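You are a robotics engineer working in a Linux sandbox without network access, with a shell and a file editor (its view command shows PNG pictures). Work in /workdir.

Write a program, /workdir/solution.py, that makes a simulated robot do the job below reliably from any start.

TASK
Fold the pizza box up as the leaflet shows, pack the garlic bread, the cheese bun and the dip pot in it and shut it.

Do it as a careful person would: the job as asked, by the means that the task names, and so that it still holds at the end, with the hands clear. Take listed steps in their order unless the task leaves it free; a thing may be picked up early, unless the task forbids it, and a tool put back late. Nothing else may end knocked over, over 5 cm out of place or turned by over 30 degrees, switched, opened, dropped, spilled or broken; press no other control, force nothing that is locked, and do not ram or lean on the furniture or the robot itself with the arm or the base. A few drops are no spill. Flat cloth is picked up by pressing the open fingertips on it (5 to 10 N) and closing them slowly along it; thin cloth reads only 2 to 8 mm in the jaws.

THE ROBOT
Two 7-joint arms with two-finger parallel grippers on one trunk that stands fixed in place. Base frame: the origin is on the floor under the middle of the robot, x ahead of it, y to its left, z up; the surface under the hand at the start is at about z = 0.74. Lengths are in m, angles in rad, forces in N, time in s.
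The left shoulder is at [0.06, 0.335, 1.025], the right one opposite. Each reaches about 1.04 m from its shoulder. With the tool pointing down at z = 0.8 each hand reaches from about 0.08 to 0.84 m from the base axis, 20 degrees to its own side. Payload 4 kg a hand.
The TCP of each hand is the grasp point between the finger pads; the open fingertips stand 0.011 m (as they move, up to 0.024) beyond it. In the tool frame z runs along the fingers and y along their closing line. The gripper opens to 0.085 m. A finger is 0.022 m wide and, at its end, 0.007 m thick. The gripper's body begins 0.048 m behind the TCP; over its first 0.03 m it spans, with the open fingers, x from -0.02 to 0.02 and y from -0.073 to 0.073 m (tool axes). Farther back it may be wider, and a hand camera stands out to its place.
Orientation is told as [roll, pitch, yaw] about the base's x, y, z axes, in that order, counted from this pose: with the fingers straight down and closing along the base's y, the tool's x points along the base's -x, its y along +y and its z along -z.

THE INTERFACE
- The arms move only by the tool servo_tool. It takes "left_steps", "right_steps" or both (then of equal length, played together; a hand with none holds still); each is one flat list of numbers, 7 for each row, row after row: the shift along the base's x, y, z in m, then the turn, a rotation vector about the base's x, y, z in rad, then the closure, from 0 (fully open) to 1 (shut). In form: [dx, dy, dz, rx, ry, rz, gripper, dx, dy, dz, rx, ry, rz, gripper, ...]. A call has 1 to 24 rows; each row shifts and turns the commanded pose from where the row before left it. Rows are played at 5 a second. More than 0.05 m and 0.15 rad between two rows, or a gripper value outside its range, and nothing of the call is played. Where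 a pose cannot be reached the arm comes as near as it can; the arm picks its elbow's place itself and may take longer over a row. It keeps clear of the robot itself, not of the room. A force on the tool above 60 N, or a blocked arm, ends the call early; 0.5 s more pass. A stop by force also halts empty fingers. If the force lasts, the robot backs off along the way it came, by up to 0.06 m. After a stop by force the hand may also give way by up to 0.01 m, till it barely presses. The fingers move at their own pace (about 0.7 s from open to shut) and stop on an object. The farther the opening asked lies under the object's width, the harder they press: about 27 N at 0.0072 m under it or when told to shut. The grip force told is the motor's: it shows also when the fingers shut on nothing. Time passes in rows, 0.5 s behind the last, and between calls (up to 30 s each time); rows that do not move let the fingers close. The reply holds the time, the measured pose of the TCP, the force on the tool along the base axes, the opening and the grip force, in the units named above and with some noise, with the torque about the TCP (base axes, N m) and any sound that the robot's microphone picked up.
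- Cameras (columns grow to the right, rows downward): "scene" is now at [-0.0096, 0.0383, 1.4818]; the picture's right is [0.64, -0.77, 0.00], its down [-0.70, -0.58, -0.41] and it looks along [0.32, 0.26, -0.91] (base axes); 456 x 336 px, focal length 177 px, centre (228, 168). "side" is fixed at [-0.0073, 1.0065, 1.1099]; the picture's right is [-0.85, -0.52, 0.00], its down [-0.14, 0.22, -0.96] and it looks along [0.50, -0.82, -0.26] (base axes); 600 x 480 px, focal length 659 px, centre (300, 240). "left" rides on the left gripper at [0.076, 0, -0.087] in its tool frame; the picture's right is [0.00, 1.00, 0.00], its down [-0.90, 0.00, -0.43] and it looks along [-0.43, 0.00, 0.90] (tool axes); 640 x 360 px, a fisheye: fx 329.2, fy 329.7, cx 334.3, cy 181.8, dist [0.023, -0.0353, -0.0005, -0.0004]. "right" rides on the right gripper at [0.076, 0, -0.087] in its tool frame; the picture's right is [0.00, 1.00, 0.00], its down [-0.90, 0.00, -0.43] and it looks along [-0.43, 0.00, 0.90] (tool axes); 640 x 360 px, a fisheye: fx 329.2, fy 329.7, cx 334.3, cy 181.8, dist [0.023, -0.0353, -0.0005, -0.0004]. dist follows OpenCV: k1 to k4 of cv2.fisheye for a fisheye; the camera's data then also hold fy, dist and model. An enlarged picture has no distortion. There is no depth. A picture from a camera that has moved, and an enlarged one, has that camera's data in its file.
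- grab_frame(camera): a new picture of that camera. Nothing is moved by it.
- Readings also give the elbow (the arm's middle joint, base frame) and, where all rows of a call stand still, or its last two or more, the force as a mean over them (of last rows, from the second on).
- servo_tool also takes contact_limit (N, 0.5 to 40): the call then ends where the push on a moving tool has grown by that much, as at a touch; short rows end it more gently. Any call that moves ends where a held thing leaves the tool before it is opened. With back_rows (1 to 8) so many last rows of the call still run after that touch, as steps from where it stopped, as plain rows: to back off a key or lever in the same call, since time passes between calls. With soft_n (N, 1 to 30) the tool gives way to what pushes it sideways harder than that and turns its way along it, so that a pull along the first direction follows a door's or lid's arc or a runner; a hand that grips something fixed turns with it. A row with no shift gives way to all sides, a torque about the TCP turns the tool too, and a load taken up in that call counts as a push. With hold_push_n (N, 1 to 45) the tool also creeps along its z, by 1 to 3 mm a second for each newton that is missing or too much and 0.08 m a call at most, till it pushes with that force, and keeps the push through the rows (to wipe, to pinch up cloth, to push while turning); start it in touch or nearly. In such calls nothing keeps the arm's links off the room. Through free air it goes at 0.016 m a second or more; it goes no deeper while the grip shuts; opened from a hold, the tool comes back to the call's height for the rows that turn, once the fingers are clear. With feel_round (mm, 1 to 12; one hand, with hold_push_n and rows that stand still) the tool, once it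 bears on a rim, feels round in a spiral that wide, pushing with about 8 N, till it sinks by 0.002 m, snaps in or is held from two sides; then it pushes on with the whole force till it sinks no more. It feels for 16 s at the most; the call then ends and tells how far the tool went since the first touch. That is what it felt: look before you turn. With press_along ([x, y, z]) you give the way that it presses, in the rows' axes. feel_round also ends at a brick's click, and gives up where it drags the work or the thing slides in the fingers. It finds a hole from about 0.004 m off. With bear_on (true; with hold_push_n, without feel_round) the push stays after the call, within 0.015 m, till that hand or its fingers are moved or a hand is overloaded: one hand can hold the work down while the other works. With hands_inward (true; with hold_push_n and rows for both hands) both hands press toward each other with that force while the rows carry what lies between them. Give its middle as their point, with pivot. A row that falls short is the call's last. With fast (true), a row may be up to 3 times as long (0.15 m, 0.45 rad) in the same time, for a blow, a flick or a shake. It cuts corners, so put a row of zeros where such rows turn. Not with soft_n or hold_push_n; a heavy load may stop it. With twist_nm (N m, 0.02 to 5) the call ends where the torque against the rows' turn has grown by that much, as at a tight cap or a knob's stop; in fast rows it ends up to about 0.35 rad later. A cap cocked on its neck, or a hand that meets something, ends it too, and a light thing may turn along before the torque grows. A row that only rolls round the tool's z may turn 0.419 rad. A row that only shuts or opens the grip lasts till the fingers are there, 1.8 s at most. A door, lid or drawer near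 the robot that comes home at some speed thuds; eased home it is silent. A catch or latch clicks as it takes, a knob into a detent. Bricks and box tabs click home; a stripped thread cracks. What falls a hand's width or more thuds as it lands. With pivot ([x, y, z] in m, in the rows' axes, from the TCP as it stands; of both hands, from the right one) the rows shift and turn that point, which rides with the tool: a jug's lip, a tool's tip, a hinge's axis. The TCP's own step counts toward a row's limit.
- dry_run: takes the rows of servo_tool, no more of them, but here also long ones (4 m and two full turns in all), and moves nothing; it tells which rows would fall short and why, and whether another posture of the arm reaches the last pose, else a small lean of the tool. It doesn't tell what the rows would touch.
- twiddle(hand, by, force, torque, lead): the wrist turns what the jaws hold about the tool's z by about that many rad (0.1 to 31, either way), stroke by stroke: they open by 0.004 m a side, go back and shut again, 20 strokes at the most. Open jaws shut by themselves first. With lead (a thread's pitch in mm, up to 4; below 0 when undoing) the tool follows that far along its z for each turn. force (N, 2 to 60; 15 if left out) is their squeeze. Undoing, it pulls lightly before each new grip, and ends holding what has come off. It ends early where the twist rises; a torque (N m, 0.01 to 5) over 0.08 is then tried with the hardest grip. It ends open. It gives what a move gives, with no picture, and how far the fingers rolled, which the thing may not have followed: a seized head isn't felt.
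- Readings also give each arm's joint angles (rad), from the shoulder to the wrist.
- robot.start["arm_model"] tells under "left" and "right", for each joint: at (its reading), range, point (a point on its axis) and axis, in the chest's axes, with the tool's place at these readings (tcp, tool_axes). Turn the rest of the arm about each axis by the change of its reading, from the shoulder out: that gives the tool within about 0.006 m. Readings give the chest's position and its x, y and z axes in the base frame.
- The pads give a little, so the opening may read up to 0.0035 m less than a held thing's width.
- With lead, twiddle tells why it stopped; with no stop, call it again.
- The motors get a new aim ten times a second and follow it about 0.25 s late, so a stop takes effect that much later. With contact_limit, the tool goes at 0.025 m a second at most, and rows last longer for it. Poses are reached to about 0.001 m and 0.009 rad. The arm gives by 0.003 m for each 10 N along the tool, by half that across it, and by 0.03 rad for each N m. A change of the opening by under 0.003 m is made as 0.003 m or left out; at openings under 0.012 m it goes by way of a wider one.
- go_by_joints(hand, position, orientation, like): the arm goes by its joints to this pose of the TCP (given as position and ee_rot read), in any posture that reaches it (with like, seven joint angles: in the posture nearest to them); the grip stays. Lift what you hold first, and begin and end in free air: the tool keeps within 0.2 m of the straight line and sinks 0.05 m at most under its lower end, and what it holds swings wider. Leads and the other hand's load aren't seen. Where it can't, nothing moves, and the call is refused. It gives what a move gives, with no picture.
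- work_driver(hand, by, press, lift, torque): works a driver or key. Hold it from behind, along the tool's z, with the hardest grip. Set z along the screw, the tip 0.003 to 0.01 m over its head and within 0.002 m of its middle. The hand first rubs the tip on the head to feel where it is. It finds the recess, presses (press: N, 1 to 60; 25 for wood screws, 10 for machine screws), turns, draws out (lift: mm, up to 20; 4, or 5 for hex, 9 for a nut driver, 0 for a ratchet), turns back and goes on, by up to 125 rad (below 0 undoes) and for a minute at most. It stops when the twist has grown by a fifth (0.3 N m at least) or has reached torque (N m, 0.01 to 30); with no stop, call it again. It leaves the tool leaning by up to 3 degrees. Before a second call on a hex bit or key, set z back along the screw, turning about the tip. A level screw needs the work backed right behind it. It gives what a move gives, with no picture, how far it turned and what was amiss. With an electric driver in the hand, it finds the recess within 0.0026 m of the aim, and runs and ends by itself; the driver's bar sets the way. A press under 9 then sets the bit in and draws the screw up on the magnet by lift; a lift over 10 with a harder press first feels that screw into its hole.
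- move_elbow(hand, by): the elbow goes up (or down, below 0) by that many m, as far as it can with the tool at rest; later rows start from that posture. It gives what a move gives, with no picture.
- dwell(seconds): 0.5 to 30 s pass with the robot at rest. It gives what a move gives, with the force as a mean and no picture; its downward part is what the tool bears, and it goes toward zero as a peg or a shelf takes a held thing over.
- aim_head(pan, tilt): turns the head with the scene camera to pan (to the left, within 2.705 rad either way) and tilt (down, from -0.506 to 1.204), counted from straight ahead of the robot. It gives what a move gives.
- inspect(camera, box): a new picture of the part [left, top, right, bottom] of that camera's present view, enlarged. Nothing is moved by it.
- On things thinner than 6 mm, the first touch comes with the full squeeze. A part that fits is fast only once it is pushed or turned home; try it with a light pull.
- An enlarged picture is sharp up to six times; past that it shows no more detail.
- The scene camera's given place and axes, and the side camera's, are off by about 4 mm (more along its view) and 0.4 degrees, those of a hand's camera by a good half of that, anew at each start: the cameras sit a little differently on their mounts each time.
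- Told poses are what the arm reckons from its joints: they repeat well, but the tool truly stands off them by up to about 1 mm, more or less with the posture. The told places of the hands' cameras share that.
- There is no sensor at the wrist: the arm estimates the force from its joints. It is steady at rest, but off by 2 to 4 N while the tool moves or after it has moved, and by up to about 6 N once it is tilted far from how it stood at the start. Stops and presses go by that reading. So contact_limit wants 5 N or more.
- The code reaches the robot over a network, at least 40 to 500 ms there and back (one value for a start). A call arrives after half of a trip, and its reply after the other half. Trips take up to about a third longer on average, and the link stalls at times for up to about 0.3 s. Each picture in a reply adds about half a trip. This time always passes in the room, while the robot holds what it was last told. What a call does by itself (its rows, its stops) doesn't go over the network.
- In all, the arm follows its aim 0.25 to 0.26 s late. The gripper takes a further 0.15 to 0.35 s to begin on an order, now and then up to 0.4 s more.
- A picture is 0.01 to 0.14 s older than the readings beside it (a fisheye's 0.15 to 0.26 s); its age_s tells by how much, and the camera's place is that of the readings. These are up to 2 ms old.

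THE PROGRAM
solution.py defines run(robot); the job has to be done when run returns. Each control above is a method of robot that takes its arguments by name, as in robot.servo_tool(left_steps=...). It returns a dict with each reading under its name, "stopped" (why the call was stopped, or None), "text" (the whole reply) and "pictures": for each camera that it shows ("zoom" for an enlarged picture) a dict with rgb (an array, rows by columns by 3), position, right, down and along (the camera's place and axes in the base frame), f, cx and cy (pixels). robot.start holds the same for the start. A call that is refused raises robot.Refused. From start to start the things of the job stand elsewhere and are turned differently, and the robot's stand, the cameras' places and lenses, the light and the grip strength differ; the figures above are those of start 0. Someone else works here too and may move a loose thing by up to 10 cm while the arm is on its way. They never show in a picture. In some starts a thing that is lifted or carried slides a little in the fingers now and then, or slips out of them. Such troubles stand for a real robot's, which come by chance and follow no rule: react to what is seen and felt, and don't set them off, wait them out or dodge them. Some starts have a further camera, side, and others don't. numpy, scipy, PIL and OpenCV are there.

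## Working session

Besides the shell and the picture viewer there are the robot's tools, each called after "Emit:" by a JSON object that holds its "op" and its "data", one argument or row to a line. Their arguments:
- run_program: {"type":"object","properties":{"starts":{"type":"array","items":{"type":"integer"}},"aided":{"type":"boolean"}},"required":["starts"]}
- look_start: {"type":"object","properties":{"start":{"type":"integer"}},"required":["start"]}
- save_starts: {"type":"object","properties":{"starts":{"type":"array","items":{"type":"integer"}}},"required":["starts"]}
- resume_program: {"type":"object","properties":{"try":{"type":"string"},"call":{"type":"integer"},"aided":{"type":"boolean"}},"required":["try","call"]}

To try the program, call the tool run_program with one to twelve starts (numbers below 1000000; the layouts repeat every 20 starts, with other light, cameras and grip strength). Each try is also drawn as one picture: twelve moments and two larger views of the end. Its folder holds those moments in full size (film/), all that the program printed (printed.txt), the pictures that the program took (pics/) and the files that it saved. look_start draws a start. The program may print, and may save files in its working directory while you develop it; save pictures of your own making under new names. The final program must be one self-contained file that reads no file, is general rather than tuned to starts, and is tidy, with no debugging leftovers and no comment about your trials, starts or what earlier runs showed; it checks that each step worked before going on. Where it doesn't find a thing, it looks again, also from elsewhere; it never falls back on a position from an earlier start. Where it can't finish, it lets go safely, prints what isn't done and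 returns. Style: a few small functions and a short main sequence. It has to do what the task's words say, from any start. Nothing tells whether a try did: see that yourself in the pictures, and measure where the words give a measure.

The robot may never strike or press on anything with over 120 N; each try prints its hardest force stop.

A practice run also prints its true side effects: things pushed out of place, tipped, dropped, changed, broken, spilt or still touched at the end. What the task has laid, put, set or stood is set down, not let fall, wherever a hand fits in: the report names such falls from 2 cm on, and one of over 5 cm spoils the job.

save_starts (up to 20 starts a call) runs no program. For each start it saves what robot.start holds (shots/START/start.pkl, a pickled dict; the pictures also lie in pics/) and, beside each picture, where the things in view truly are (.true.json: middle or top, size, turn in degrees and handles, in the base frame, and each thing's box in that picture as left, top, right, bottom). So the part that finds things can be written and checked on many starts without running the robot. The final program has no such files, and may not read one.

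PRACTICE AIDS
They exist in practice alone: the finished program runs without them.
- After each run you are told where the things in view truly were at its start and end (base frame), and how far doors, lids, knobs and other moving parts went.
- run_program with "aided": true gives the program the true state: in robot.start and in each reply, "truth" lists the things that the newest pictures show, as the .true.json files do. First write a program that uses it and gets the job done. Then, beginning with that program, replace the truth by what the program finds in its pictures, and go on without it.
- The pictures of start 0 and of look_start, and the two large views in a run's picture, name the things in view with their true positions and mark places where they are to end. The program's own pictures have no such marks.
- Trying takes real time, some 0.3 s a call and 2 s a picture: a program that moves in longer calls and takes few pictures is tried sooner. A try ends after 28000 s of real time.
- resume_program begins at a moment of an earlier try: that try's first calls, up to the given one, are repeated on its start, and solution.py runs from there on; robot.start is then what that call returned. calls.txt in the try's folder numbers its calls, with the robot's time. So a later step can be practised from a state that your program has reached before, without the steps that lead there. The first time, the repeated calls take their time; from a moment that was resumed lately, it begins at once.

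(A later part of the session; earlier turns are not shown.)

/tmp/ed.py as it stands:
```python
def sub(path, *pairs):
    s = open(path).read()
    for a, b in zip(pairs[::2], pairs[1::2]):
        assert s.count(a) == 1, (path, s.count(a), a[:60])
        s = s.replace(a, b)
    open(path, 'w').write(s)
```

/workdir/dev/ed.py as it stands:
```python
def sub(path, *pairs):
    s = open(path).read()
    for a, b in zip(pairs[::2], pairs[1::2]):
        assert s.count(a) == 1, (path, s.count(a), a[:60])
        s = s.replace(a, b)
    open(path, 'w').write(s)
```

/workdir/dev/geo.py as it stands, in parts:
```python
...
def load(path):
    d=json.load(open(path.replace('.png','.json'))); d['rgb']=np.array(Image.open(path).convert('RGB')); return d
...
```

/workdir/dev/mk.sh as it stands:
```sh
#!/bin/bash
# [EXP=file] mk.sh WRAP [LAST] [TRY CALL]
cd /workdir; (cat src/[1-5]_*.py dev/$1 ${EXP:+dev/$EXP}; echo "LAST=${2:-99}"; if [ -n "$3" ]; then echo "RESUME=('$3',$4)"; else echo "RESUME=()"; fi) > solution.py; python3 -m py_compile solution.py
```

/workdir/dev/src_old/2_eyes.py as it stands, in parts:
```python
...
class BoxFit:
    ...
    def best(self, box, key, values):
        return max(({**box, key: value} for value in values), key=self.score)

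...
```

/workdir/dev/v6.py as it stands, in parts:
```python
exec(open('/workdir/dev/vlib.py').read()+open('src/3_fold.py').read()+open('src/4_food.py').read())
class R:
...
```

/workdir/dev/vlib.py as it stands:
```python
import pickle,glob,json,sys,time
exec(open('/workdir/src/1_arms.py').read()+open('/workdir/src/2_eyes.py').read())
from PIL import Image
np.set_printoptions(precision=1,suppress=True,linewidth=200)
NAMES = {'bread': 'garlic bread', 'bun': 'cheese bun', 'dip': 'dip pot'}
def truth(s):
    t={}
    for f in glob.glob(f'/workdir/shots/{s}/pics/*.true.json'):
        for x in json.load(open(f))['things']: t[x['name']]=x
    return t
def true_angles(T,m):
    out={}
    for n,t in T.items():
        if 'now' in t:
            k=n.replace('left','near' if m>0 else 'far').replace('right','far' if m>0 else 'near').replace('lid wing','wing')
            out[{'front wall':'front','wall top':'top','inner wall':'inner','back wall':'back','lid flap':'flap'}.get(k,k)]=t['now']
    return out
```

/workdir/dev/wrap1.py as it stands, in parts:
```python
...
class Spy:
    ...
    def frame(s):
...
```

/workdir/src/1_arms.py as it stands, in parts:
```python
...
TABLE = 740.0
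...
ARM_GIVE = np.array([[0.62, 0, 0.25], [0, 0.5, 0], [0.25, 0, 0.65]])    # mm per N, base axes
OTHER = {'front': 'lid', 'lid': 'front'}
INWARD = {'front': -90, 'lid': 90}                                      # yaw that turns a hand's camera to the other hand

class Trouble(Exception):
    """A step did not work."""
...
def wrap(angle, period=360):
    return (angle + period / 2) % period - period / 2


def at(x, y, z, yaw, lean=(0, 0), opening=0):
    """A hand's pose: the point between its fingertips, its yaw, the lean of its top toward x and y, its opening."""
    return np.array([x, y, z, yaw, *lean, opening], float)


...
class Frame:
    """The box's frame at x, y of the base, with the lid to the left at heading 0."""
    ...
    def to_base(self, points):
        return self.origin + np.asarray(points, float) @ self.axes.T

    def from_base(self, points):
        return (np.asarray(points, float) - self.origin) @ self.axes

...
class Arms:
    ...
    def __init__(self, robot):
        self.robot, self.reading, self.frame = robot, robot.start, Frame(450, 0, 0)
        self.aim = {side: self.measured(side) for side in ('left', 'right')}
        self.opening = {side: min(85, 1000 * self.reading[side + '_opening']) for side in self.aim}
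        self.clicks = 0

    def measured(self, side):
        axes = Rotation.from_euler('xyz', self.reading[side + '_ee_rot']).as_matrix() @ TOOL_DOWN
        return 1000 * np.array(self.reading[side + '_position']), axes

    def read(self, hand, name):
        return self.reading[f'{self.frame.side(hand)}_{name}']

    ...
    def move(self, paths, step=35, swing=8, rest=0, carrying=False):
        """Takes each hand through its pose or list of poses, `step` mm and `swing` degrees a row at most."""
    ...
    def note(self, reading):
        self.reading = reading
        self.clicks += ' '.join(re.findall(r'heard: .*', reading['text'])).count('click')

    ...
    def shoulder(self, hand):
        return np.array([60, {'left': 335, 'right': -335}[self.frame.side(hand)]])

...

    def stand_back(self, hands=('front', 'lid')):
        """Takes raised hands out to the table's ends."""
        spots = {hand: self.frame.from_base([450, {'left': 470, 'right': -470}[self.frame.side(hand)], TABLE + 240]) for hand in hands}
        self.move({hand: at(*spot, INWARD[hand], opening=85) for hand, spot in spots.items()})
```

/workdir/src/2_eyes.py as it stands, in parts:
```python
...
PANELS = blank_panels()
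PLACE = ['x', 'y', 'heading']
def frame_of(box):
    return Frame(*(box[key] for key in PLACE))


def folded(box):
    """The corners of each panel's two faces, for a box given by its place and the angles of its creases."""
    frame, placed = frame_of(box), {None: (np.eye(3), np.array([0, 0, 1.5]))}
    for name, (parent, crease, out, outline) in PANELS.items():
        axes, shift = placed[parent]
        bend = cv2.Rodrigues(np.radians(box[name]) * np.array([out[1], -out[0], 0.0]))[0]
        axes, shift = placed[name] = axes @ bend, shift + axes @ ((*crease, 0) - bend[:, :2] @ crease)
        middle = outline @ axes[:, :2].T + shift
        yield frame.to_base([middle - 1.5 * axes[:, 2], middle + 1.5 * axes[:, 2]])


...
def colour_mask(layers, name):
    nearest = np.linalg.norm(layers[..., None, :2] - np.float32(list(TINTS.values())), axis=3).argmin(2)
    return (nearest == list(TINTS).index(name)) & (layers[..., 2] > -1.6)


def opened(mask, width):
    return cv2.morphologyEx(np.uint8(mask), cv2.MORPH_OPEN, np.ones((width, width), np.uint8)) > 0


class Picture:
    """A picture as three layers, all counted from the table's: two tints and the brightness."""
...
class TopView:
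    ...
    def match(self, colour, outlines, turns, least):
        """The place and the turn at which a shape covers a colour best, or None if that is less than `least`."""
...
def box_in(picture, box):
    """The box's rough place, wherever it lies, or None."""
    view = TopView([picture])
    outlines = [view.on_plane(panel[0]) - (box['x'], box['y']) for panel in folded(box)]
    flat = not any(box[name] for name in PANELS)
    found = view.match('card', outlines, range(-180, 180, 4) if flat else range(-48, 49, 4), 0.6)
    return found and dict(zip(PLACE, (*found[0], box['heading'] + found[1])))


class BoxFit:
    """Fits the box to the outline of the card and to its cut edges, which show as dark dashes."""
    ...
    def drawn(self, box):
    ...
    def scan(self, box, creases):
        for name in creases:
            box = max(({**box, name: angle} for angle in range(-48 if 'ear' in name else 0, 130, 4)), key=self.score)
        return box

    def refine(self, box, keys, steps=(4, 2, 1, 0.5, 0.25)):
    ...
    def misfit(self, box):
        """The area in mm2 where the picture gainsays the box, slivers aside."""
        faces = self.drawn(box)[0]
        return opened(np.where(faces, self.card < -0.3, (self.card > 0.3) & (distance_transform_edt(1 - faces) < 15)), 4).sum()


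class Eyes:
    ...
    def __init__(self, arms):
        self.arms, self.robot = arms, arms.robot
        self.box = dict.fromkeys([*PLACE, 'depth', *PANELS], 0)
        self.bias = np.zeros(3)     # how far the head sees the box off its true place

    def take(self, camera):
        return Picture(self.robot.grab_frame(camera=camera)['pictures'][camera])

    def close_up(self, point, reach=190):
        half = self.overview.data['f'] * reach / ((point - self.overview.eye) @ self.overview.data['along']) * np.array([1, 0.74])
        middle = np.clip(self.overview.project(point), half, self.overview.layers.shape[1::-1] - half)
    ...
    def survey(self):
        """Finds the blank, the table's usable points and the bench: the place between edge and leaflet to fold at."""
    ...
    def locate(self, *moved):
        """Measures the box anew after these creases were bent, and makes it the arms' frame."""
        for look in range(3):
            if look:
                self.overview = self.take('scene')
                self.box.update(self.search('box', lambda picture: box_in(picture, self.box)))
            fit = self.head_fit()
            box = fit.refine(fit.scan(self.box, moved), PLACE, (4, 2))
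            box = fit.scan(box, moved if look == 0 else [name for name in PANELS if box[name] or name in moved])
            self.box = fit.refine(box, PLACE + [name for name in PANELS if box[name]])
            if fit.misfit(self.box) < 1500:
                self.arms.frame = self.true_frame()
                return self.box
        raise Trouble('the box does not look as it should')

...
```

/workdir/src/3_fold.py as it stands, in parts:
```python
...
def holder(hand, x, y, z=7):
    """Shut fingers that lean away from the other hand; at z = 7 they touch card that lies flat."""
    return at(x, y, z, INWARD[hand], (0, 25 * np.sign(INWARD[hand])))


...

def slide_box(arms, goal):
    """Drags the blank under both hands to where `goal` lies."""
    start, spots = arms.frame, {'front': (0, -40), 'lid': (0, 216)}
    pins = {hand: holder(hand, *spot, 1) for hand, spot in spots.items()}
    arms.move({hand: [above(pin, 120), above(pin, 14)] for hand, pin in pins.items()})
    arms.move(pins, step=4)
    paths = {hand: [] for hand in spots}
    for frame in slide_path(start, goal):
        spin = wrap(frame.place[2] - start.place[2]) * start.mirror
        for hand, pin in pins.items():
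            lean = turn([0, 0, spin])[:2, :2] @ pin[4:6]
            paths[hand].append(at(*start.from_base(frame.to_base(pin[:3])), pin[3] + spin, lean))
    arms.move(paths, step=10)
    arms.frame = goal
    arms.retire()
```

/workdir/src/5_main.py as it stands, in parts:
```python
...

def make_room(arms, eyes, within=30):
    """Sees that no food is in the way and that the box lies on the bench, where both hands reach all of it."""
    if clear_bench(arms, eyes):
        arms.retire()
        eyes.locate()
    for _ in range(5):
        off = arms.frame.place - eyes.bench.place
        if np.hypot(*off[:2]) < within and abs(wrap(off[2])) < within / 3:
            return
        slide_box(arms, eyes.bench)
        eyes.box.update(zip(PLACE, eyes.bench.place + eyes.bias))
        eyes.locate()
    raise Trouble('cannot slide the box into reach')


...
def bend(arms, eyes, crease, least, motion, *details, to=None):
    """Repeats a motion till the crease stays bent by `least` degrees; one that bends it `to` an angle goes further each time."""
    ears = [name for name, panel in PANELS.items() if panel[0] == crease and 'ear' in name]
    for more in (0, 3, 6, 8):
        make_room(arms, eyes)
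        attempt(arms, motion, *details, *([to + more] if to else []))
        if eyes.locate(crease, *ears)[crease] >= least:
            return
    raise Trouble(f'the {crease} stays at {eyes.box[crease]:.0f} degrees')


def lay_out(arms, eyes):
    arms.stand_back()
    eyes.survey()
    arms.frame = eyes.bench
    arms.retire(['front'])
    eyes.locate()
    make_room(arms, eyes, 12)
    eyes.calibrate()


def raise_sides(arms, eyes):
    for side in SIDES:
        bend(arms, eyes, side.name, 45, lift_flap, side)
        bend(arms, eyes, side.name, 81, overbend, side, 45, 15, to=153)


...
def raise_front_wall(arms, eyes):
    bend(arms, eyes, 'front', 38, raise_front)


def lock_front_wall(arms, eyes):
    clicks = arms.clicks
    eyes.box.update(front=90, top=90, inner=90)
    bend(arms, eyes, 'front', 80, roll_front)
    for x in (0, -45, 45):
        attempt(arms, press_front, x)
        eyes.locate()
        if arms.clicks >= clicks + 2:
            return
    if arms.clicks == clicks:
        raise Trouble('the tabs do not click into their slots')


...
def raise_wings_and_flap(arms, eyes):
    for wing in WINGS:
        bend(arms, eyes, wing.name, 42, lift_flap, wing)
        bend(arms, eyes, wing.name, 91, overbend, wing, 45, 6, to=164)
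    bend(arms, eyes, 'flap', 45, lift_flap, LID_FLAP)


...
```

```bash
cd /workdir && for d in runs/07[12]*; do head -1 $d/log.txt | grep -o 'q\[[^]]*\]' | tr '\n' ' '; sed -n 2p $d/log.txt | grep -o 'q\[[^]]*\]' | tr '\n' ' '; echo; done; python3 - <<'E'
import pickle,numpy as np
np.set_printoptions(precision=2,suppress=True,linewidth=200)
for i in range(20):
    s=pickle.load(open(f'/workdir/shots/{i}/start.pkl','rb'))
    print(i,*[np.array(s[h+k]) for h in ('left','right') for k in ('_position','_joint angles')])
E
grep -n "" runs/072_start24/log.txt | sed -n 40,75p | cut -c1-230; cat runs/072_start24/printed.txt
```

```text
q[-0.4  0.4 -0.   1.6  0.   1.2  0.5] q[ 0.2  0.2  0.2  1.8 -0.1  1.2  2.1] q[-0.6  0.3 -0.3  1.7  0.1  1.2  1.8] q[-0.   0.3  0.4  1.7 -0.1  1.2  2.1] 
q[-0.5  0.3 -0.2  1.7  0.1  1.2  1.9] q[-0.6  0.3 -0.4  1.7  0.1  1.2  1.8] q[-0.5  0.3 -0.2  1.7  0.1  1.2  1.9] q[-0.6  0.3 -0.4  1.7  0.1  1.2  1.8] 
q[-0.1  0.3 -0.   1.8  0.   1.1  2.1] q[-0.1  0.3  0.3  1.6 -0.1  1.2  0.6] q[-0.2  0.3  0.2  1.7 -0.1  1.2  2. ] q[-0.3  0.3  0.1  1.7 -0.   1.2  1.9] 
q[-0.4  0.3 -0.3  1.7  0.1  1.2  2.1] q[-0.1  0.3  0.2  1.6 -0.1  1.2  0.5] q[-0.5  0.3 -0.2  1.7  0.1  1.2  1.9] q[-0.4  0.3 -0.1  1.7  0.   1.2  1.9] 
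q[-0.3  0.3  0.1  1.7 -0.   1.2  1.9] q[-0.9  0.4 -0.7  1.7  0.3  1.2  1.7] q[-0.3  0.3  0.1  1.7 -0.   1.2  1.9] q[-0.9  0.4 -0.7  1.7  0.3  1.2  1.7] 
q[-0.6  0.3 -0.3  1.7  0.1  1.2  1.8] q[-0.6  0.3 -0.4  1.7  0.1  1.2  1.8] q[-0.6  0.3 -0.3  1.7  0.1  1.2  1.8] q[-0.6  0.3 -0.4  1.7  0.1  1.2  1.8] 
q[-0.4  0.3 -0.1  1.7  0.   1.2  1.9] q[-0.9  0.4 -0.8  1.7  0.3  1.2  1.6] q[-0.4  0.3 -0.1  1.7  0.   1.2  1.9] q[-0.9  0.4 -0.8  1.7  0.3  1.2  1.6] 
q[-0.2  0.3  0.3  1.7 -0.1  1.2  2. ] q[ 1.9 -0.6  1.9  1.7  0.6  1.3  1.4] q[-0.2  0.3  0.3  1.7 -0.1  1.2  2. ] q[ 1.9 -0.6  1.9  1.7  0.6  1.3  1.4] 
q[ 0.2  0.3  0.3  1.8 -0.1  1.1  2.2] q[ 0.   0.3  0.4  1.7 -0.1  1.2  0.6] q[ 0.   0.3  0.5  1.7 -0.2  1.2  2.1] q[-0.2  0.3  0.1  1.7 -0.   1.2  2. ] 
q[-0.5  0.3 -0.2  1.7  0.1  1.2  1.9] q[-0.5  0.3 -0.2  1.7  0.1  1.2  1.9] q[-0.5  0.3 -0.2  1.7  0.1  1.2  1.9] q[-0.5  0.3 -0.2  1.7  0.1  1.2  1.9] 
0 [0.53 0.53 0.98] [ 0.02  0.61  0.74  1.37 -0.41  1.32 -2.41] [ 0.37 -0.03  1.04] [ 0.68  0.31 -0.1   1.5   0.03  1.33  2.36]
1 [0.48 0.25 1.06] [-0.2   0.35 -0.56  1.45  0.19  1.39  2.77] [ 0.49 -0.24  1.05] [-0.54  0.59 -1.28  1.44  0.56  1.52  2.42]
2 [0.51 0.19 1.05] [-0.2   0.53 -0.86  1.33  0.4   1.46  2.51] [ 0.51 -0.2   1.04] [-0.24  0.51 -0.86  1.38  0.39  1.42  2.53]
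3 [0.44 0.12 1.04] [ 0.12  0.36 -0.53  1.47  0.18  1.36  2.48] [ 0.47 -0.27  1.  ] [-0.49  0.46 -0.96  1.61  0.39  1.28  2.61]
4 [0.49 0.23 1.03] [-0.13  0.39 -0.52  1.49  0.2   1.31  2.74] [ 0.5  -0.2   0.99] [-0.26  0.56 -0.86  1.51  0.43  1.27  2.48]
5 [0.44 0.13 1.05] [ 0.03  0.36 -0.64  1.49  0.22  1.37  2.46] [ 0.56 -0.36  1.  ] [ 0.45  0.59  0.9   1.37 -0.46  1.39 -2.69]
6 [0.49 0.23 1.01] [-0.24  0.45 -0.72  1.51  0.3   1.29  2.63] [ 0.45 -0.11  1.05] [ 0.12  0.4  -0.61  1.42  0.23  1.39  2.42]
7 [0.43 0.16 1.08] [-0.16  0.34 -0.85  1.46  0.26  1.46  2.45] [ 0.47 -0.27  1.07] [-0.67  0.57 -1.37  1.47  0.56  1.54  2.46]
8 [0.5 0.2 1. ] [-0.18  0.5  -0.72  1.49  0.34  1.28  2.56] [ 0.5  -0.22  1.04] [-0.39  0.56 -1.09  1.42  0.5   1.45  2.45]
9 [0.45 0.09 1.06] [ 0.32  0.39 -0.35  1.35  0.13  1.43  2.47] [ 0.49 -0.23  1.01] [-0.43  0.58 -1.09  1.51  0.52  1.36  2.44]
10 [0.46 0.06 1.  ] [ 0.35  0.48 -0.39  1.42  0.19  1.28  2.38] [ 0.48 -0.41  1.06] [ 0.51  0.37  1.    1.51 -0.31  1.43 -2.63]
11 [0.44 0.13 1.07] [ 0.12  0.34 -0.52  1.43  0.17  1.42  2.5 ] [ 0.46 -0.3   1.03] [-0.78  0.67 -1.52  1.61  0.67  1.5   2.37]
12 [0.52 0.17 1.  ] [-0.26  0.67 -1.07  1.42  0.59  1.39  2.32] [ 0.48 -0.25  1.04] [-0.56  0.62 -1.31  1.49  0.6   1.49  2.39]
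13 [0.52 0.15 1.03] [ 0.01  0.53 -0.61  1.29  0.29  1.42  2.54] [ 0.42 -0.19  1.08] [-0.3   0.28 -0.88  1.54  0.21  1.43  2.55]
14 [0.52 0.16 1.01] [ 0.06  0.51 -0.48  1.36  0.24  1.33  2.59] [ 0.46 -0.28  1.07] [-0.7   0.58 -1.4   1.49  0.57  1.55  2.46]
15 [0.47 0.27 1.07] [-0.54  0.41 -1.01  1.48  0.35  1.45  2.67] [ 0.51 -0.19  1.04] [-0.2   0.54 -0.86  1.34  0.4   1.44  2.49]
16 [0.46 0.05 0.98] [ 0.41  0.5  -0.34  1.44  0.17  1.23  2.38] [ 0.51 -0.42  1.07] [ 0.45  0.49  1.08  1.37 -0.43  1.53 -2.56]
17 [0.53 0.34 1.01] [ 0.5   0.48  0.83  1.5  -0.36  1.32 -2.78] [ 0.37 -0.04  1.03] [ 0.65  0.31 -0.14  1.54  0.05  1.29  2.35]
18 [0.38 0.   1.02] [ 0.74  0.38 -0.09  1.48  0.04  1.28  2.31] [ 0.45 -0.41  1.08] [ 0.7   0.37  1.3   1.55 -0.36  1.49 -2.52]
19 [0.54 0.48 0.98] [ 0.19  0.6   0.87  1.41 -0.46  1.34 -2.45] [ 0.38 -0.02  1.05] [ 0.7   0.32 -0.09  1.45  0.03  1.37  2.35]
40:53 dwell 86.4 | [449.7 470.1 990.5] F[0.1 0.3 1.1] w85.3/-1.0 g0.0 q[-0.6  0.3 -0.3  1.7  0.1  1.2  1.8] | [371.9 185.1 770.1] F[-0.8  3.1  1.2] w39.7/-1.0 g0.8 q[ 0.8  1.  -0.5  1.2  0.5  1.   0.6] 
41:55 servo 88.8 | [449.7 470.1 990.5] F[0.2 0.3 1.2] w85.3/-1.0 g0.0 q[-0.6  0.3 -0.3  1.7  0.1  1.2  1.8] | [371.8 185.1 784.1] F[ 1.1  1.8 -0.4] w39.7/39.0 g1.4 q[ 0.8  1.  -0.5  1.2  0.5  1.   0.6] 
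42:57 servo 94.6 | [449.8 470.  990.5] F[0.7 0.5 1.2] w85.3/-1.0 g0.0 q[-0.6  0.3 -0.3  1.7  0.1  1.2  1.8] | [ 493.3 -174.8  783.9] F[ 0.6 -0.1  1.8] w39.7/39.0 g0.9 q[-0.1  0.8 -0.7  1.8  0.7  0.8  1.7] 
43:58 servo 99.4 | [449.7 470.1 990.5] F[0.3 0.7 1.5] w85.3/-1.0 g0.0 q[-0.6  0.3 -0.3  1.7  0.1  1.2  1.8] | [ 565.3 -385.4  779.7] F[-0.8  0.5  1.4] w39.7/39.0 g0.6 q[-0.6  1.  -0.8  1.6  0.8  1.   2.6] 
44:59 servo 100.6 | [449.7 470.1 990.5] F[0.3 0.7 1.5] w85.3/-1.0 g0.0 q[-0.6  0.3 -0.3  1.7  0.1  1.2  1.8] | [ 565.4 -385.7  771.6] F[0.8 1.  1.5] w39.7/39.0 g0.9 q[-0.6  1.  -0.8  1.6  0.9  0.9  2.6] 
45:60 servo 102.5 | [449.7 470.1 990.5] F[0.4 0.8 1.6] w85.3/-1.0 g0.1 q[-0.6  0.3 -0.3  1.7  0.1  1.2  1.8] | [ 564.9 -385.1  768.3] F[ 1.  -0.8  1.3] w55.5/55.0 g0.0 q[-0.6  1.  -0.8  1.6  0.9  0.9  2.6] 
46:61 servo 104.8 | [449.7 470.1 990.5] F[0.  0.8 1.2] w85.3/-1.0 g0.0 q[-0.6  0.3 -0.3  1.7  0.1  1.2  1.8] | [ 564.9 -384.8  860.3] F[ 0.5  0.8 -0.8] w55.5/55.0 g0.0 q[-0.6  0.9 -0.9  1.5  0.7  1.1  2.7] 
47:62 servo 108.6 | [449.7 470.1 990.5] F[0.2 0.7 1.4] w85.3/-1.0 g0.0 q[-0.6  0.3 -0.3  1.7  0.1  1.2  1.8] | [ 489.7 -379.8  924.1] F[0.2 0.5 0.1] w0.0/0.0 g16.1 q[-0.5  0.5 -0.6  1.7  0.3  1.   1.4] 
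48:64 servo 110.5 | [449.7 470.1 990.5] F[0.1 0.7 1.4] w85.3/85.0 g0.0 q[-0.6  0.3 -0.3  1.7  0.1  1.2  1.8] | [ 489.7 -379.6  924.1] F[0.1 0.5 0. ] w0.0/0.0 g16.2 q[-0.5  0.5 -0.6  1.7  0.3  1.   1.4] 
49:65 servo 112.3 | [489.6 359.6 924.2] F[-0.8  1.2  1.5] w0.0/0.0 g14.6 q[-0.3  0.4 -0.3  1.7  0.2  1.   1.5] | [ 489.7 -379.8  924.1] F[-0.9  0.8  0.1] w0.0/0.0 g15.7 q[-0.5  0.5 -0.6  1.7  0.3  1.   1.4] 
50:68 servo 117.5 | [465.9 343.7 775.5] F[0.1 0.4 1.3] w0.0/0.0 g15.2 q[-0.7  0.7 -0.5  2.1 -0.4  0.3  1.8] | [595.3 100.7 774.8] F[3.3 3.6 0.9] w0.0/0.0 g16.1 q[ 0.3  1.3 -0.7  0.8  0.3  1.2  1.4] 
51:69 servo 118.9 | [466.  344.6 768.9] F[-0.4 -0.4 14.7] w0.0/0.0 g10.1 q[-0.7  0.8 -0.5  2.1 -0.4  0.3  1.8] | [595.1 100.8 768.7] F[0.7 0.2 9.9] w0.0/0.0 g10.3 q[ 0.3  1.3 -0.7  0.8  0.3  1.1  1.4] 
52:70 servo 124.3 | [492.  272.3 768.9] F[ 1.   5.9 12.3] w0.0/0.0 g10.0 q[-0.5  0.8 -0.5  1.9 -0.2  0.5  1.9] | [490.8  -5.3 768.9] F[2.2 3.8 9.6] w0.0/0.0 g10.1 q[ 0.   0.9 -0.6  1.8  0.3  0.4  0.9] 
53:71 servo 127.6 | [492.3 149.8 768.9] F[-0.4  7.  13.1] w0.0/0.0 g10.2 q[-0.2  0.8 -0.4  1.9 -0.2  0.4  1.7] | [ 491.4 -127.   768.8] F[ 2.3  5.4 11.8] w0.0/0.0 g10.3 q[-0.3  0.9 -0.7  1.9  0.3  0.4  1.1] 
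54:72 servo 129.2 | [489.6 146.3 861.6] F[ 0.   0.4 -0.1] w0.0/0.0 g14.8 q[-0.2  0.6 -0.5  1.8 -0.3  0.7  1.6] | [ 490.1 -131.   861.7] F[ 1.3  0.7 -1.2] w0.0/0.0 g16.4 q[-0.4  0.8 -0.9  1.8  0.2  0.6  1.1] 
55:73 servo 131.6 | [489.4 360.3 923.9] F[0.4 0.3 0.5] w0.0/0.0 g15.2 q[-0.2  0.4 -0.2  1.7  0.1  1.   1.5] | [ 489.9 -380.6  923.7] F[2.1 2.2 0.1] w0.0/0.0 g16.2 q[-0.6  0.5 -0.7  1.7  0.4  1.   1.3] 
56:76 servo 136.6 | [487.5 164.4 775.9] F[0.5 0.3 0.9] w0.0/0.0 g14.3 q[-0.2  0.8 -0.5  2.  -0.3  0.3  1.6] | [ 551.6 -104.9  775.1] F[2.8 1.  0.6] w0.0/0.0 g16.3 q[-0.2  1.1 -0.8  1.5  0.4  0.8  1.3] 
57:77 servo 138.0 | [487.3 164.4 768.7] F[-1.6  1.4 12.8] w0.0/0.0 g10.2 q[-0.2  0.8 -0.5  2.  -0.3  0.3  1.6] | [ 552.1 -105.1  768.8] F[-0.7  0.2 11.7] w0.0/0.0 g10.4 q[-0.2  1.1 -0.8  1.5  0.4  0.8  1.3] 
58:78 servo 141.2 | [492.7 150.1 768.8] F[ 1.   7.  12.2] w0.0/0.0 g10.3 q[-0.2  0.8 -0.4  1.9 -0.3  0.4  1.7] | [ 491.9 -126.8  768.8] F[ 0.   5.3 10.7] w0.0/0.0 g10.1 q[-0.3  0.9 -0.7  1.9  0.3  0.4  1.1] 
59:79 servo 143.0 | [490.4 146.3 862.3] F[-0.2  0.1  1. ] w0.0/0.0 g15.2 q[-0.2  0.6 -0.5  1.8 -0.3  0.7  1.6] | [ 490.3 -130.4  861.7] F[ 1.2  1.1 -0.6] w0.0/0.0 g16.3 q[-0.4  0.8 -0.9  1.8  0.2  0.6  1.1] 
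60:80 servo 146.0 | [490.  359.2 923.7] F[-0.9 -0.2  1.2] w0.0/0.0 g14.5 q[-0.2  0.4 -0.2  1.7  0.1  1.   1.6] | [ 489.7 -380.5  924.4] F[-0.3  1.3  0. ] w0.0/0.0 g16.0 q[-0.6  0.5 -0.7  1.7  0.4  1.   1.3] 
61:83 servo 150.7 | [491.2 148.6 775.8] F[0.6 1.1 1.2] w0.0/0.0 g15.0 q[-0.2  0.8 -0.4  1.9 -0.3  0.4  1.6] | [ 524.2 -125.4  775.4] F[ 1.   0.7 -0.6] w0.0/0.0 g16.0 q[-0.3  1.  -0.8  1.7  0.3  0.6  1.3] 
62:84 servo 152.2 | [491.1 149.9 769. ] F[-2.7  2.9 14.4] w0.0/0.0 g9.6 q[-0.2  0.8 -0.4  1.9 -0.3  0.4  1.6] | [ 524.7 -125.5  768.7] F[-0.7 -0.7 12.7] w0.0/0.0 g10.1 q[-0.3  1.  -0.8  1.7  0.3  0.6  1.3] 
63:85 servo 154.2 | [491.5 148.8 768.8] F[-2.   4.6 13.7] w0.0/0.0 g10.2 q[-0.2  0.8 -0.5  1.9 -0.3  0.4  1.7] | [ 493.8 -127.6  768.8] F[ 7.1  4.7 12.7] w0.0/0.0 g10.0 q[-0.3  0.9 -0.7  1.9  0.3  0.4  1.2] 
64:86 servo 155.8 | [489.5 145.9 862.1] F[-0.3  0.5 -0.1] w0.0/0.0 g14.9 q[-0.2  0.6 -0.5  1.8 -0.3  0.7  1.6] | [ 489.7 -131.1  861.7] F[ 2.1  1.2 -1. ] w0.0/0.0 g16.0 q[-0.4  0.8 -0.8  1.8  0.2  0.6  1.1] 
65:87 servo 158.8 | [490.2 359.8 923.3] F[ 0.4 -0.7  1.4] w0.0/0.0 g14.8 q[-0.2  0.4 -0.2  1.7  0.1  1.   1.5] | [ 489.6 -379.9  923.6] F[0.7 2.  0.4] w0.0/0.0 g16.0 q[-0.6  0.5 -0.7  1.7  0.4  1.   1.3] 
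66:90 servo 163.4 | [491.1 146.9 775.8] F[-0.2  0.2  0.9] w0.0/0.0 g14.8 q[-0.2  0.8 -0.4  1.9 -0.3  0.4  1.6] | [ 510.2 -129.5  775.5] F[ 1.1  2.5 -0.5] w0.0/0.0 g16.0 q[-0.3  1.  -0.8  1.8  0.3  0.5  1.2] 
67:91 servo 164.8 | [490.7 146.8 768.9] F[-2.4  0.6 13.5] w0.0/0.0 g9.7 q[-0.2  0.8 -0.4  1.9 -0.3  0.4  1.6] | [ 510.9 -129.5  768.8] F[-1.5 -0.6 13.3] w0.0/0.0 g10.2 q[-0.3  1.  -0.7  1.8  0.3  0.5  1.2] 
68:92 servo 166.9 | [490.3 146.6 768.9] F[ 1.1  2.5 13. ] w0.0/0.0 g9.8 q[-0.2  0.8 -0.5  1.9 -0.3  0.4  1.7] | [ 495.6 -129.8  768.7] F[7.6 0.6 8.6] w0.0/0.0 g10.2 q[-0.3  0.9 -0.7  1.9  0.3  0.4  1.2] 
69:93 servo 168.7 | [490.  146.6 862.3] F[-0.2  0.6  0.9] w0.0/0.0 g15.3 q[-0.2  0.6 -0.4  1.8 -0.3  0.7  1.6] | [ 490.  -130.6  862.3] F[0.5 2.9 0.2] w0.0/0.0 g16.3 q[-0.4  0.8 -0.9  1.8  0.2  0.6  1.1] 
70:94 servo 171.7 | [490.3 359.4 923.7] F[0.  0.1 0.6] w0.0/0.0 g15.3 q[-0.2  0.4 -0.2  1.7  0.1  1.   1.6] | [ 489.6 -380.4  924.4] F[-0.1  2.7 -0.8] w0.0/0.0 g16.0 q[-0.6  0.5 -0.7  1.7  0.4  1.   1.3] 
71:97 servo 176.3 | [489.8 146.3 775.9] F[ 0.7 -0.3  0. ] w0.0/0.0 g15.2 q[-0.2  0.8 -0.4  1.9 -0.3  0.4  1.6] | [ 506. -130.  776.] F[ 0.7 -0.5  0.7] w0.0/0.0 g16.8 q[-0.3  0.9 -0.7  1.8  0.3  0.5  1.2] 
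72:98 servo 177.7 | [489.6 146.6 768.8] F[-2.   2.2 14.6] w0.0/0.0 g9.9 q[-0.2  0.8 -0.4  1.9 -0.3  0.4  1.7] | [ 506.3 -130.3  768.7] F[-2.2 -1.  13.1] w0.0/0.0 g9.8 q[-0.3  1.  -0.7  1.8  0.3  0.5  1.2] 
73:99 servo 179.8 | [489.5 146.5 768.8] F[-0.9  2.8 14.7] w0.0/0.0 g10.5 q[-0.2  0.8 -0.5  1.9 -0.3  0.4  1.7] | [ 495.3 -130.3  768.7] F[ 6.6  1.1 10.2] w0.0/0.0 g10.1 q[-0.3  0.9 -0.7  1.9  0.3  0.4  1.2] 
74:100 servo 182.1 | [489.8 146.7 862.1] F[ 0.5  0.8 -0.7] w0.0/0.0 g14.7 q[-0.2  0.6 -0.4  1.8 -0.3  0.7  1.6] | [ 490.  -130.   861.3] F[1.1 1.9 1.6] w0.0/0.0 g16.3 q[-0.4  0.8 -0.8  1.8  0.2  0.6  1.1] 
75:101 servo 185.1 | [489.6 359.8 924. ] F[ 0.9 -0.7  1.2] w0.0/0.0 g14.7 q[-0.2  0.4 -0.2  1.7  0.1  1.   1.5] | [ 489.7 -379.8  923.7] F[0.  3.  0.1] w0.0/0.0 g16.0 q[-0.6  0.5 -0.7  1.7  0.4  1.   1.3] 

== lay_out 0: bench [490. -80.   0.]; #7 d[ 82 224  28] err[-2.4 -2.9  0.2] mis851; #20 f dip 0.01 g5.2; #38 f bun 0.02 g1.5; #56 f bread 0.01 g1.4; #67 d[ 82 225  28] err[-2.3 -2.8  0.2]; #75 d[50 24 13] err[-1.1 -4.5  0.2]; #82 d[28  5  7] err[-1.  -4.   0.2] mis344; #89 d[17  0  4] err[-0.7 -5.1  0.2]; #96 d[13  0  3] err[-0.4 -4.9  0.2]; #103 d[12  0  3] err[-0.4 -4.7  0. ]; TROUBLE 103 cannot slide the box into reach {'front': array([ -26.4, -299.6,  160. ,  -92.9,   -0. ,   -0. ,    0. ]), 'lid': array([ 10.4, 439.5, 160. ,  87.1,   0. ,   0. ,   0. ])} ['run:1123', 'lay_out:958', 'make_room:930']
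```

```bash
cd /workdir && python3 - <<'E'
exec(open('dev/vlib.py').read())
for s in range(20):
    t=truth(s)['pizza box']; f=Frame(t['centre'][0]*1000,t['centre'][1]*1000,t['yaw'])
    sh={'front':np.array([60,-335*f.mirror]),'lid':np.array([60,335*f.mirror])}
    print(s,f.place,[round(np.linalg.norm(f.to_base([0,y,0])[:2]-sh[h])) for h,y in (('front',-40),('front',-75),('lid',216),('lid',280))])
E
```

```text
0 [465. 181. -19.] [618, 586, 478, 508]
1 [ 669.  -14. -178.] [682, 665, 625, 620]
2 [633. -53. 168.] [678, 667, 533, 515]
3 [ 484.  -42. -161.] [533, 503, 502, 516]
4 [573. 148.  28.] [695, 689, 412, 386]
5 [ 664.  -52. -180.] [697, 680, 608, 604]
6 [ 497.   44. -172.] [499, 478, 495, 487]
7 [526. -73. 178.] [595, 575, 461, 457]
8 [ 463.   90. -174.] [449, 430, 475, 456]
9 [ 588.  -84. -170.] [645, 620, 567, 577]
10 [626. -79.  -8.] [601, 585, 629, 620]
11 [581. -94. 168.] [657, 644, 477, 464]
12 [462.  18.  -4.] [507, 485, 429, 423]
13 [ 601. -115.  164.] [689, 677, 482, 466]
14 [512. -15. 160.] [561, 553, 396, 361]
15 [549.  14. 163.] [575, 568, 449, 415]
16 [ 423. -126.  165.] [564, 545, 307, 297]
17 [588. 139. 164.] [562, 562, 539, 495]
18 [ 553. -122. -179.] [645, 623, 497, 502]
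19 [515. 169. 177.] [474, 468, 529, 494]
```

```bash
cd /workdir && nproc && cat > dev/e1.py <<'E'
import sys; sys.path.insert(0,'dev')
from ed import sub
sub('src/1_arms.py',
'''INWARD = {''','''POSTURE = [-0.5, 0.3, -0.3, 1.7, 0.1, 1.2, 1.8]                         # rad; from here an arm reaches all of the bench
INWARD = {''',
'''    def stand_back(self, hands=('front', 'lid')):
        """Takes raised hands out to the table's ends."""
        spots = {hand: self.frame.from_base([450, {'left': 470, 'right': -470}[self.frame.side(hand)], TABLE + 240]) for hand in hands}
        self.move({hand: at(*spot, INWARD[hand], opening=85) for hand, spot in spots.items()})
''','''    def stand_back(self, hands=('front', 'lid')):
        """Takes raised hands out to the table's ends."""
        spots = {hand: self.frame.from_base([450, 470 * SIGN[self.frame.side(hand)], TABLE + 240]) for hand in hands}
        self.move({hand: at(*spot, INWARD[hand], opening=85) for hand, spot in spots.items()})

    def take_posture(self):
        """Brings both arms, by their joints, to the table's ends and into the posture to work from."""
        for side, sign in SIGN.items():
            with suppress(self.robot.Refused):
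                self.note(self.robot.go_by_joints(hand=side, position=[0.45, 0.47 * sign, TABLE / 1000 + 0.25],
                                                  orientation=[0, 0, sign * np.pi / 2], like=POSTURE))
                self.aim[side] = self.measured(side)
''',
'''OTHER = {''','''SIGN = {'left': 1, 'right': -1}
OTHER = {''',
'''self.measured(side) for side in ('left', 'right')}''','''self.measured(side) for side in SIGN}''',
'''np.array([60, {'left': 335, 'right': -335}[self.frame.side(hand)]])''','''np.array([60, 335 * SIGN[self.frame.side(hand)]])''')
sub('src/3_fold.py',
'''def slide_box(arms, goal):
    """Drags the blank under both hands to where `goal` lies."""
    start, spots = arms.frame, {'front': (0, -40), 'lid': (0, 216)}
    pins = {hand: holder(hand, *spot, 1) for hand, spot in spots.items()}
''','''def slide_box(arms, goal, flat):
    """Drags the box under both hands to where `goal` lies; far apart they turn it best."""
    start, spots = arms.frame, {'front': -72 if flat else -40, 'lid': 280 if flat else 216}
    pins = {hand: holder(hand, 0, y, 1) for hand, y in spots.items()}
''')
sub('src/5_main.py',
'''def make_room(arms, eyes, within=30):''','''def make_room(arms, eyes, tolerances=(30,) * 5):''',
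'''    for _ in range(5):
        off =''','''    for within in tolerances:
        off =''',
'''slide_box(arms, eyes.bench)''','''slide_box(arms, eyes.bench, is_flat(eyes.box))''',
'''    arms.stand_back()
    eyes.survey()''','''    arms.take_posture()
    arms.stand_back()
    eyes.survey()''',
'''make_room(arms, eyes, 12)''','''make_room(arms, eyes, (12, 12, 12, 16, 20, 25, 30, 30))''',
'''    ears = [name for name, panel in PANELS.items() if panel[0] == crease and 'ear' in name]
''','''    along = [name for name, panel in PANELS.items() if panel[0] == crease and name not in ('flap', *eyes.locked)]
''',
'''eyes.locate(crease, *ears)''','''eyes.locate(crease, *along)''',
'''bend(arms, eyes, 'front', 38, raise_front)''','''bend(arms, eyes, 'front', 28, raise_front)''',
'''    eyes.box.update(front=90, top=90, inner=90)
    bend(arms, eyes, 'front', 80, roll_front)
''','''    eyes.lock('top', 'inner')
    bend(arms, eyes, 'front', 80, roll_front)
    eyes.lock('front', 'near side', 'far side', 'near front ear', 'far front ear')
''')
sub('src/2_eyes.py',
'''def folded(box):''','''def is_flat(box):
    return not any(box[name] for name in PANELS)


def folded(box):''',
'''    flat = not any(box[name] for name in PANELS)
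    found = view.match('card', outlines, range(-180, 180, 4) if flat else range(-48, 49, 4), 0.6)''',
'''    found = view.match('card', outlines, range(-180, 180, 4) if is_flat(box) else range(-48, 49, 4), 0.6)''',
'''        for name in creases:
            box = max(({**box, name: angle} for angle in range(-48 if 'ear' in name else 0, 130, 4)), key=self.score)
        return box
''','''        """Tries all angles of each crease, together with those of the crease that it hangs on."""
        for name in creases:
            pair = [crease for crease in (PANELS[name][0], name) if crease in creases]
            angles = [range(-48 if 'ear' in crease else 0, 130, 4 * len(pair)) for crease in pair]
            box = max([box] + [{**box, **dict(zip(pair, trial))} for trial in product(*angles)], key=self.score)
        return box
''',
'''        self.bias = np.zeros(3)     # how far the head sees the box off its true place
''','''        self.bias = np.zeros(3)     # how far the head sees the box off its true place
        self.locked = set()         # creases that the front wall holds square

    def lock(self, *creases):
        self.locked.update(creases)
        self.box.update(dict.fromkeys(creases, 90))
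''',
'''            box = fit.refine(fit.scan(self.box, moved), PLACE, (4, 2))
            box = fit.scan(box, moved if look == 0 else [name for name in PANELS if box[name] or name in moved])
            self.box = fit.refine(box, PLACE + [name for name in PANELS if box[name]])
''','''            bent = [name for name in PANELS if (self.box[name] or name in moved) and name not in self.locked]
            box = fit.refine(fit.scan(self.box, moved), PLACE, (4, 2))
            self.box = fit.refine(fit.scan(box, bent if look else moved), PLACE + bent)
''')
E
python3 dev/e1.py && cat > dev/v7.py <<'E'
exec(open('/workdir/dev/vlib.py').read())
from multiprocessing import Pool
import os
cv2.setNumThreads(1)
def short(k): return ''.join(w[0] for w in k.split()) if ' ' in k else k
class E(Eyes):
    def __init__(s,d):
        s.d=d; s.arms=type('A',(),{})(); s.box=dict(d['was']); s.bias=d['bias']; s.locked=set(); s.looks=0
    def head_fit(s):
        s.looks+=1
        if s.looks>1: raise Trouble('x')
        s.fit=BoxFit([Picture(p) for p in s.d['pics']], s.box, (0, 70), (260, 320)); return s.fit
    def take(s,c): raise Trouble('x')
def one(f):
    d=pickle.load(open(f,'rb')); e=E(d); m=frame_of(e.box).mirror; A=true_angles(d['T'],m); moved=d['moved']
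    if d['was']['inner']>60:
        e.lock('top','inner')
        if 'front' not in moved: e.lock('front', 'near side', 'far side', 'near front ear', 'far front ear')
    if moved and moved[0]!='lid': moved=(moved[0],*[n for n,p in PANELS.items() if p[0]==moved[0] and n not in ('flap',*e.locked)])
    t=time.time()
    try: e.locate(*moved)
    except Trouble: pass
    def err(b):
        t=Frame(*d['place']); g=Frame(*(frame_of(b).place-d['bias'])); return np.r_[t.from_base(g.origin)[:2], wrap(g.place[2]-t.place[2])]
    ang=lambda b:{k:b[k]-A[k] for k in PANELS if k in A}
    return f,moved,err(d['box']),err(e.box),e.fit.misfit(d['box']),e.fit.misfit(e.box),ang(d['box']),ang(e.box),time.time()-t,bool(d['bias'].any()),A
if __name__=='__main__':
    F=sorted(glob.glob('/workdir/runs/07[1-9]*/look_*_locate.pkl')+glob.glob('/workdir/runs/070_start8/look_*_locate.pkl'))
    R=Pool(os.cpu_count()).map(one,F,1); pickle.dump(R,open('/tmp/v7.pkl','wb'))
    G={}
    for r in R: G.setdefault((r[1][:1],r[9],r[10].get('back',0)>20),[]).append(r)
    for k,g in G.items():
        print(k,len(g),'err',np.abs([r[2] for r in g]).max(0),np.abs([r[3] for r in g]).max(0),'mis',max(r[4] for r in g),max(r[5] for r in g),
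          'ang',*([f'{max(abs(r[i].get(k[0][0],0)) for r in g):.0f}' for i in (6,7)] if k[0] else []),f't{max(r[8] for r in g):.1f}')
E
time python3 dev/v7.py
```

```text
2
((), False, False) 45 err [10.6 10.2  0.6] [10.6 10.2  0.6] mis 1493 1626 ang t0.8
(('near side',), True, False) 29 err [1.6 1.5 0.4] [1.8 1.5 0.4] mis 16 16 ang 2 2 t7.5
(('far side',), True, False) 31 err [1.8 1.6 0.4] [1.8 1.6 0.4] mis 16 16 ang 3 3 t5.5
(('far front ear',), True, False) 9 err [1.7 1.7 0.4] [1.7 1.7 0.4] mis 16 16 ang 5 5 t1.1
(('near front ear',), True, False) 9 err [1.4 1.2 0.3] [1.4 1.2 0.3] mis 16 16 ang 9 9 t1.3
(('front',), True, False) 23 err [1.6 2.4 0.4] [1.6 2.4 0.4] mis 959 16 ang 22 9 t2.5
(('far back ear',), True, False) 8 err [1.2 1.4 0.4] [1.5 1.7 0.3] mis 0 0 ang 2 2 t0.8
(('near back ear',), True, False) 9 err [1.2 1.4 0.3] [1.7 1.7 0.3] mis 0 0 ang 90 2 t0.8
(('near wing',), True, False) 16 err [1.3 1.3 0.4] [1.  2.1 0.5] mis 0 0 ang 2 2 t1.0
(('far wing',), True, False) 16 err [1.4 1.7 0.4] [1.6 1.4 0.6] mis 0 0 ang 5 11 t1.1
(('flap',), True, False) 8 err [1.8 1.9 0.4] [2.  1.6 0.5] mis 0 0 ang 3 2 t1.0
(('back',), True, True) 8 err [1.8 3.1 0.8] [1.5 2.1 1. ] mis 108 16 ang 2 7 t3.0
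((), True, True) 25 err [1.8 3.1 1. ] [1.8 2.1 1.1] mis 120 69 ang t0.8
(('lid',), True, True) 8 err [1.5 4.1 0.6] [2.2 2.8 0.5] mis 48 0 ang 5 21 t2.2
((), True, False) 4 err [1.  0.8 0.3] [1.7 0.4 0.3] mis 0 0 ang t0.4
real	3m9.313s
user	5m34.959s
sys	0m5.972s
```

```bash
cd /workdir && python3 - <<'E'
import pickle,numpy as np
np.set_printoptions(precision=1,suppress=True,linewidth=200)
R=pickle.load(open('/tmp/v7.pkl','rb'))
for r in R:
    k=r[1][:1]
    if k in (('lid',),('back',)) or k==('far wing',) and abs(r[7]['far wing'])>3 or k==('front',) and abs(r[7]['front'])>4 or (not r[9] and r[5]>900):
        keys={'lid':['back','lid'],'back':['back','lid'],'far wing':['far wing'],'front':['front','top','inner']}.get(k[0] if k else '',[])
        print(r[0][14:-11],k,r[2],r[3],r[4],r[5],*[f'{n}:{r[10][n]:.0f} {r[6][n]:+.0f}/{r[7][n]:+.0f}' for n in keys])
print([round(np.mean([r[10][k] for r in R if r[10].get('inner',0)>60]),1) for k in ('front','top','inner','near side','far side','near front ear','far front ear')])
E
```

```text
070_start8/look_207 ('front',) [ 0.1  0.1 -0.1] [ 0.8  0.4 -0.4] 30 0 front:49 +7/-6 top:9 -9/+11 inner:3 -3/-3
070_start8/look_309 ('far wing',) [ 0.5 -0.3 -0.2] [ 0.2 -0.6 -0.2] 0 0 far wing:56 -2/-4
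070_start8/look_353 ('back',) [ 0.8  1.6 -0.7] [ 0.3 -0.7  0.2] 60 0 back:39 +1/-7 lid:-0 +0/+8
070_start8/look_433 ('lid',) [ 0.3  1.8 -0.2] [ 0.7  2.8 -0.2] 0 0 back:87 +5/+20 lid:93 -5/-21
071_start0/look_380 ('back',) [ 1.1  2.1 -0.1] [ 0.8  2.1 -0.1] 0 0 back:40 +0/+0 lid:-0 +0/+0
071_start0/look_478 ('lid',) [ 1.3  4.1 -0. ] [0.8 2.4 0.3] 0 0 back:87 +5/+2 lid:93 -5/-3
071_start13/look_358 ('back',) [-0.5  0.8  0.6] [-0.6  0.3  0.6] 24 0 back:41 -1/-1 lid:-0 +0/+0
071_start13/look_437 ('lid',) [0.4 2.1 0.1] [-0.2  1.2  0.2] 0 0 back:87 +5/+3 lid:93 -5/-3
071_start5/look_381 ('back',) [ 0.1 -1.7  0.8] [0.  0.1 0.5] 0 0 back:38 -2/-6 lid:-0 +0/+8
071_start5/look_463 ('lid',) [-0.3  0.3  0. ] [-0.4  2.3 -0.1] 48 0 back:87 +5/+5 lid:93 -5/-5
072_start23/look_214 ('front',) [ 0.1  0.8 -0.2] [ 0.8  1.3 -0.4] 37 0 front:50 +6/-6 top:9 -9/+11 inner:3 -3/-3
072_start23/look_360 ('back',) [ 0.8  1.5 -0.1] [-0.2  0.7  0.1] 0 0 back:40 +0/+0 lid:-0 +0/+0
072_start23/look_441 ('lid',) [-0.3  2.3 -0.3] [-0.8  2.3 -0.4] 0 0 back:87 +5/+5 lid:93 -5/-5
072_start29/look_348 ('far wing',) [ 1.4 -0.1 -0. ] [ 1.6  0.2 -0.2] 0 0 far wing:55 +0/-11
072_start29/look_392 ('back',) [ 1.8 -3.1  0.1] [ 1.3 -0.4  0.4] 0 16 back:38 -2/-6 lid:-0 +0/+8
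072_start29/look_472 ('lid',) [ 1.1  0.7 -0.6] [ 1.1  1.2 -0.5] 0 0 back:88 +4/+4 lid:92 -4/-4
072_start38/look_011 () [-2.8 -9.1 -0.1] [-3.1 -7.9 -0.1] 1493 1626
072_start38/look_379 ('back',) [ 0.2  1.3 -0.1] [-0.5  0.5  0.1] 0 0 back:39 +1/+1 lid:-0 +0/+0
072_start38/look_459 ('lid',) [0.2 1.1 0.1] [-0.3  1.1  0.1] 0 0 back:87 +5/+3 lid:93 -5/-3
072_start39/look_212 ('front',) [-1.3  0.9  0.3] [-1.   0.7  0.1] 23 0 front:49 +5/-9 top:8 -8/+15 inner:4 -4/-4
072_start39/look_355 ('back',) [-1.6  2.9  0.3] [-1.5 -0.1  1. ] 108 16 back:39 +1/-7 lid:-0 +0/+8
072_start39/look_436 ('lid',) [-1.5  2.1  0.2] [-2.2  2.6 -0.2] 0 0 back:87 +5/+21 lid:93 -5/-21
[np.float64(89.4), np.float64(88.8), np.float64(90.3), np.float64(89.2), np.float64(89.5), np.float64(89.6), np.float64(89.6)]
```

```bash
cd /workdir && cat > dev/e1.py <<'E'
import sys; sys.path.insert(0,'dev')
from ed import sub
sub('src/5_main.py',
'''if panel[0] == crease and name not in ('flap', *eyes.locked)]''','''if panel[0] == crease and name not in ('lid', *eyes.locked)]''',
'''side.name, 45, lift_flap''','''side.name, 40, lift_flap''',
'''wing.name, 42, lift_flap''','''wing.name, 35, lift_flap''',
''''flap', 45, lift_flap''',''''flap', 40, lift_flap''')
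sub('src/2_eyes.py',
'''PLACE + bent)''','''PLACE + (bent or ['depth']))''',
'''        faces = self.drawn(box)[0]
        return opened(np.where(faces, self.card < -0.3, (self.card > 0.3) & (distance_transform_edt(1 - faces) < 15)), 4).sum()''',
'''        faces = self.drawn(box)[0]
        stray = colour_mask(self.view.layers, 'card') & (distance_transform_edt(1 - faces) < 15)
        return opened(np.where(faces, self.card < -0.3, stray), 4).sum()''')
sub('dev/v7.py',"('flap',*e.locked)","('lid',*e.locked)")
E
python3 dev/e1.py && time python3 dev/v7.py
```

```text
((), False, False) 45 err [10.6 10.2  0.6] [10.6 10.5  0.7] mis 1219 76 ang t0.6
(('near side',), True, False) 29 err [1.6 1.5 0.4] [1.8 1.5 0.4] mis 16 16 ang 2 2 t3.7
(('far side',), True, False) 31 err [1.8 1.6 0.4] [1.8 1.6 0.4] mis 16 16 ang 3 3 t2.8
(('far front ear',), True, False) 9 err [1.7 1.7 0.4] [1.7 1.7 0.4] mis 16 16 ang 5 5 t0.8
(('near front ear',), True, False) 9 err [1.4 1.2 0.3] [1.4 1.2 0.3] mis 16 16 ang 9 9 t0.7
(('front',), True, False) 23 err [1.6 2.4 0.4] [1.6 2.4 0.4] mis 966 16 ang 22 9 t1.8
(('far back ear',), True, False) 8 err [1.2 1.4 0.4] [1.5 1.7 0.3] mis 0 0 ang 2 2 t0.5
(('near back ear',), True, False) 9 err [1.2 1.4 0.3] [1.7 1.7 0.3] mis 0 0 ang 90 2 t0.5
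(('near wing',), True, False) 16 err [1.3 1.3 0.4] [1.  2.1 0.5] mis 0 0 ang 2 2 t0.6
(('far wing',), True, False) 16 err [1.4 1.7 0.4] [1.6 1.4 0.6] mis 0 0 ang 5 11 t0.6
(('flap',), True, False) 8 err [1.8 1.9 0.4] [2.  1.6 0.5] mis 0 0 ang 3 2 t0.6
(('back',), True, True) 8 err [1.8 3.1 0.8] [2.1 2.1 1.5] mis 108 185 ang 2 2 t0.8
((), True, True) 25 err [1.8 3.1 1. ] [1.8 2.1 1.1] mis 120 69 ang t0.5
(('lid',), True, True) 8 err [1.5 4.1 0.6] [2.2 2.8 0.5] mis 36 0 ang 5 21 t1.7
((), True, False) 4 err [1.  0.8 0.3] [1.7 0.4 0.3] mis 0 0 ang t0.4
real	2m19.027s
user	4m28.954s
sys	0m5.894s
```

```bash
cd /workdir && dev/mk.sh wrap1.py && echo ok
```

```text
ok
```

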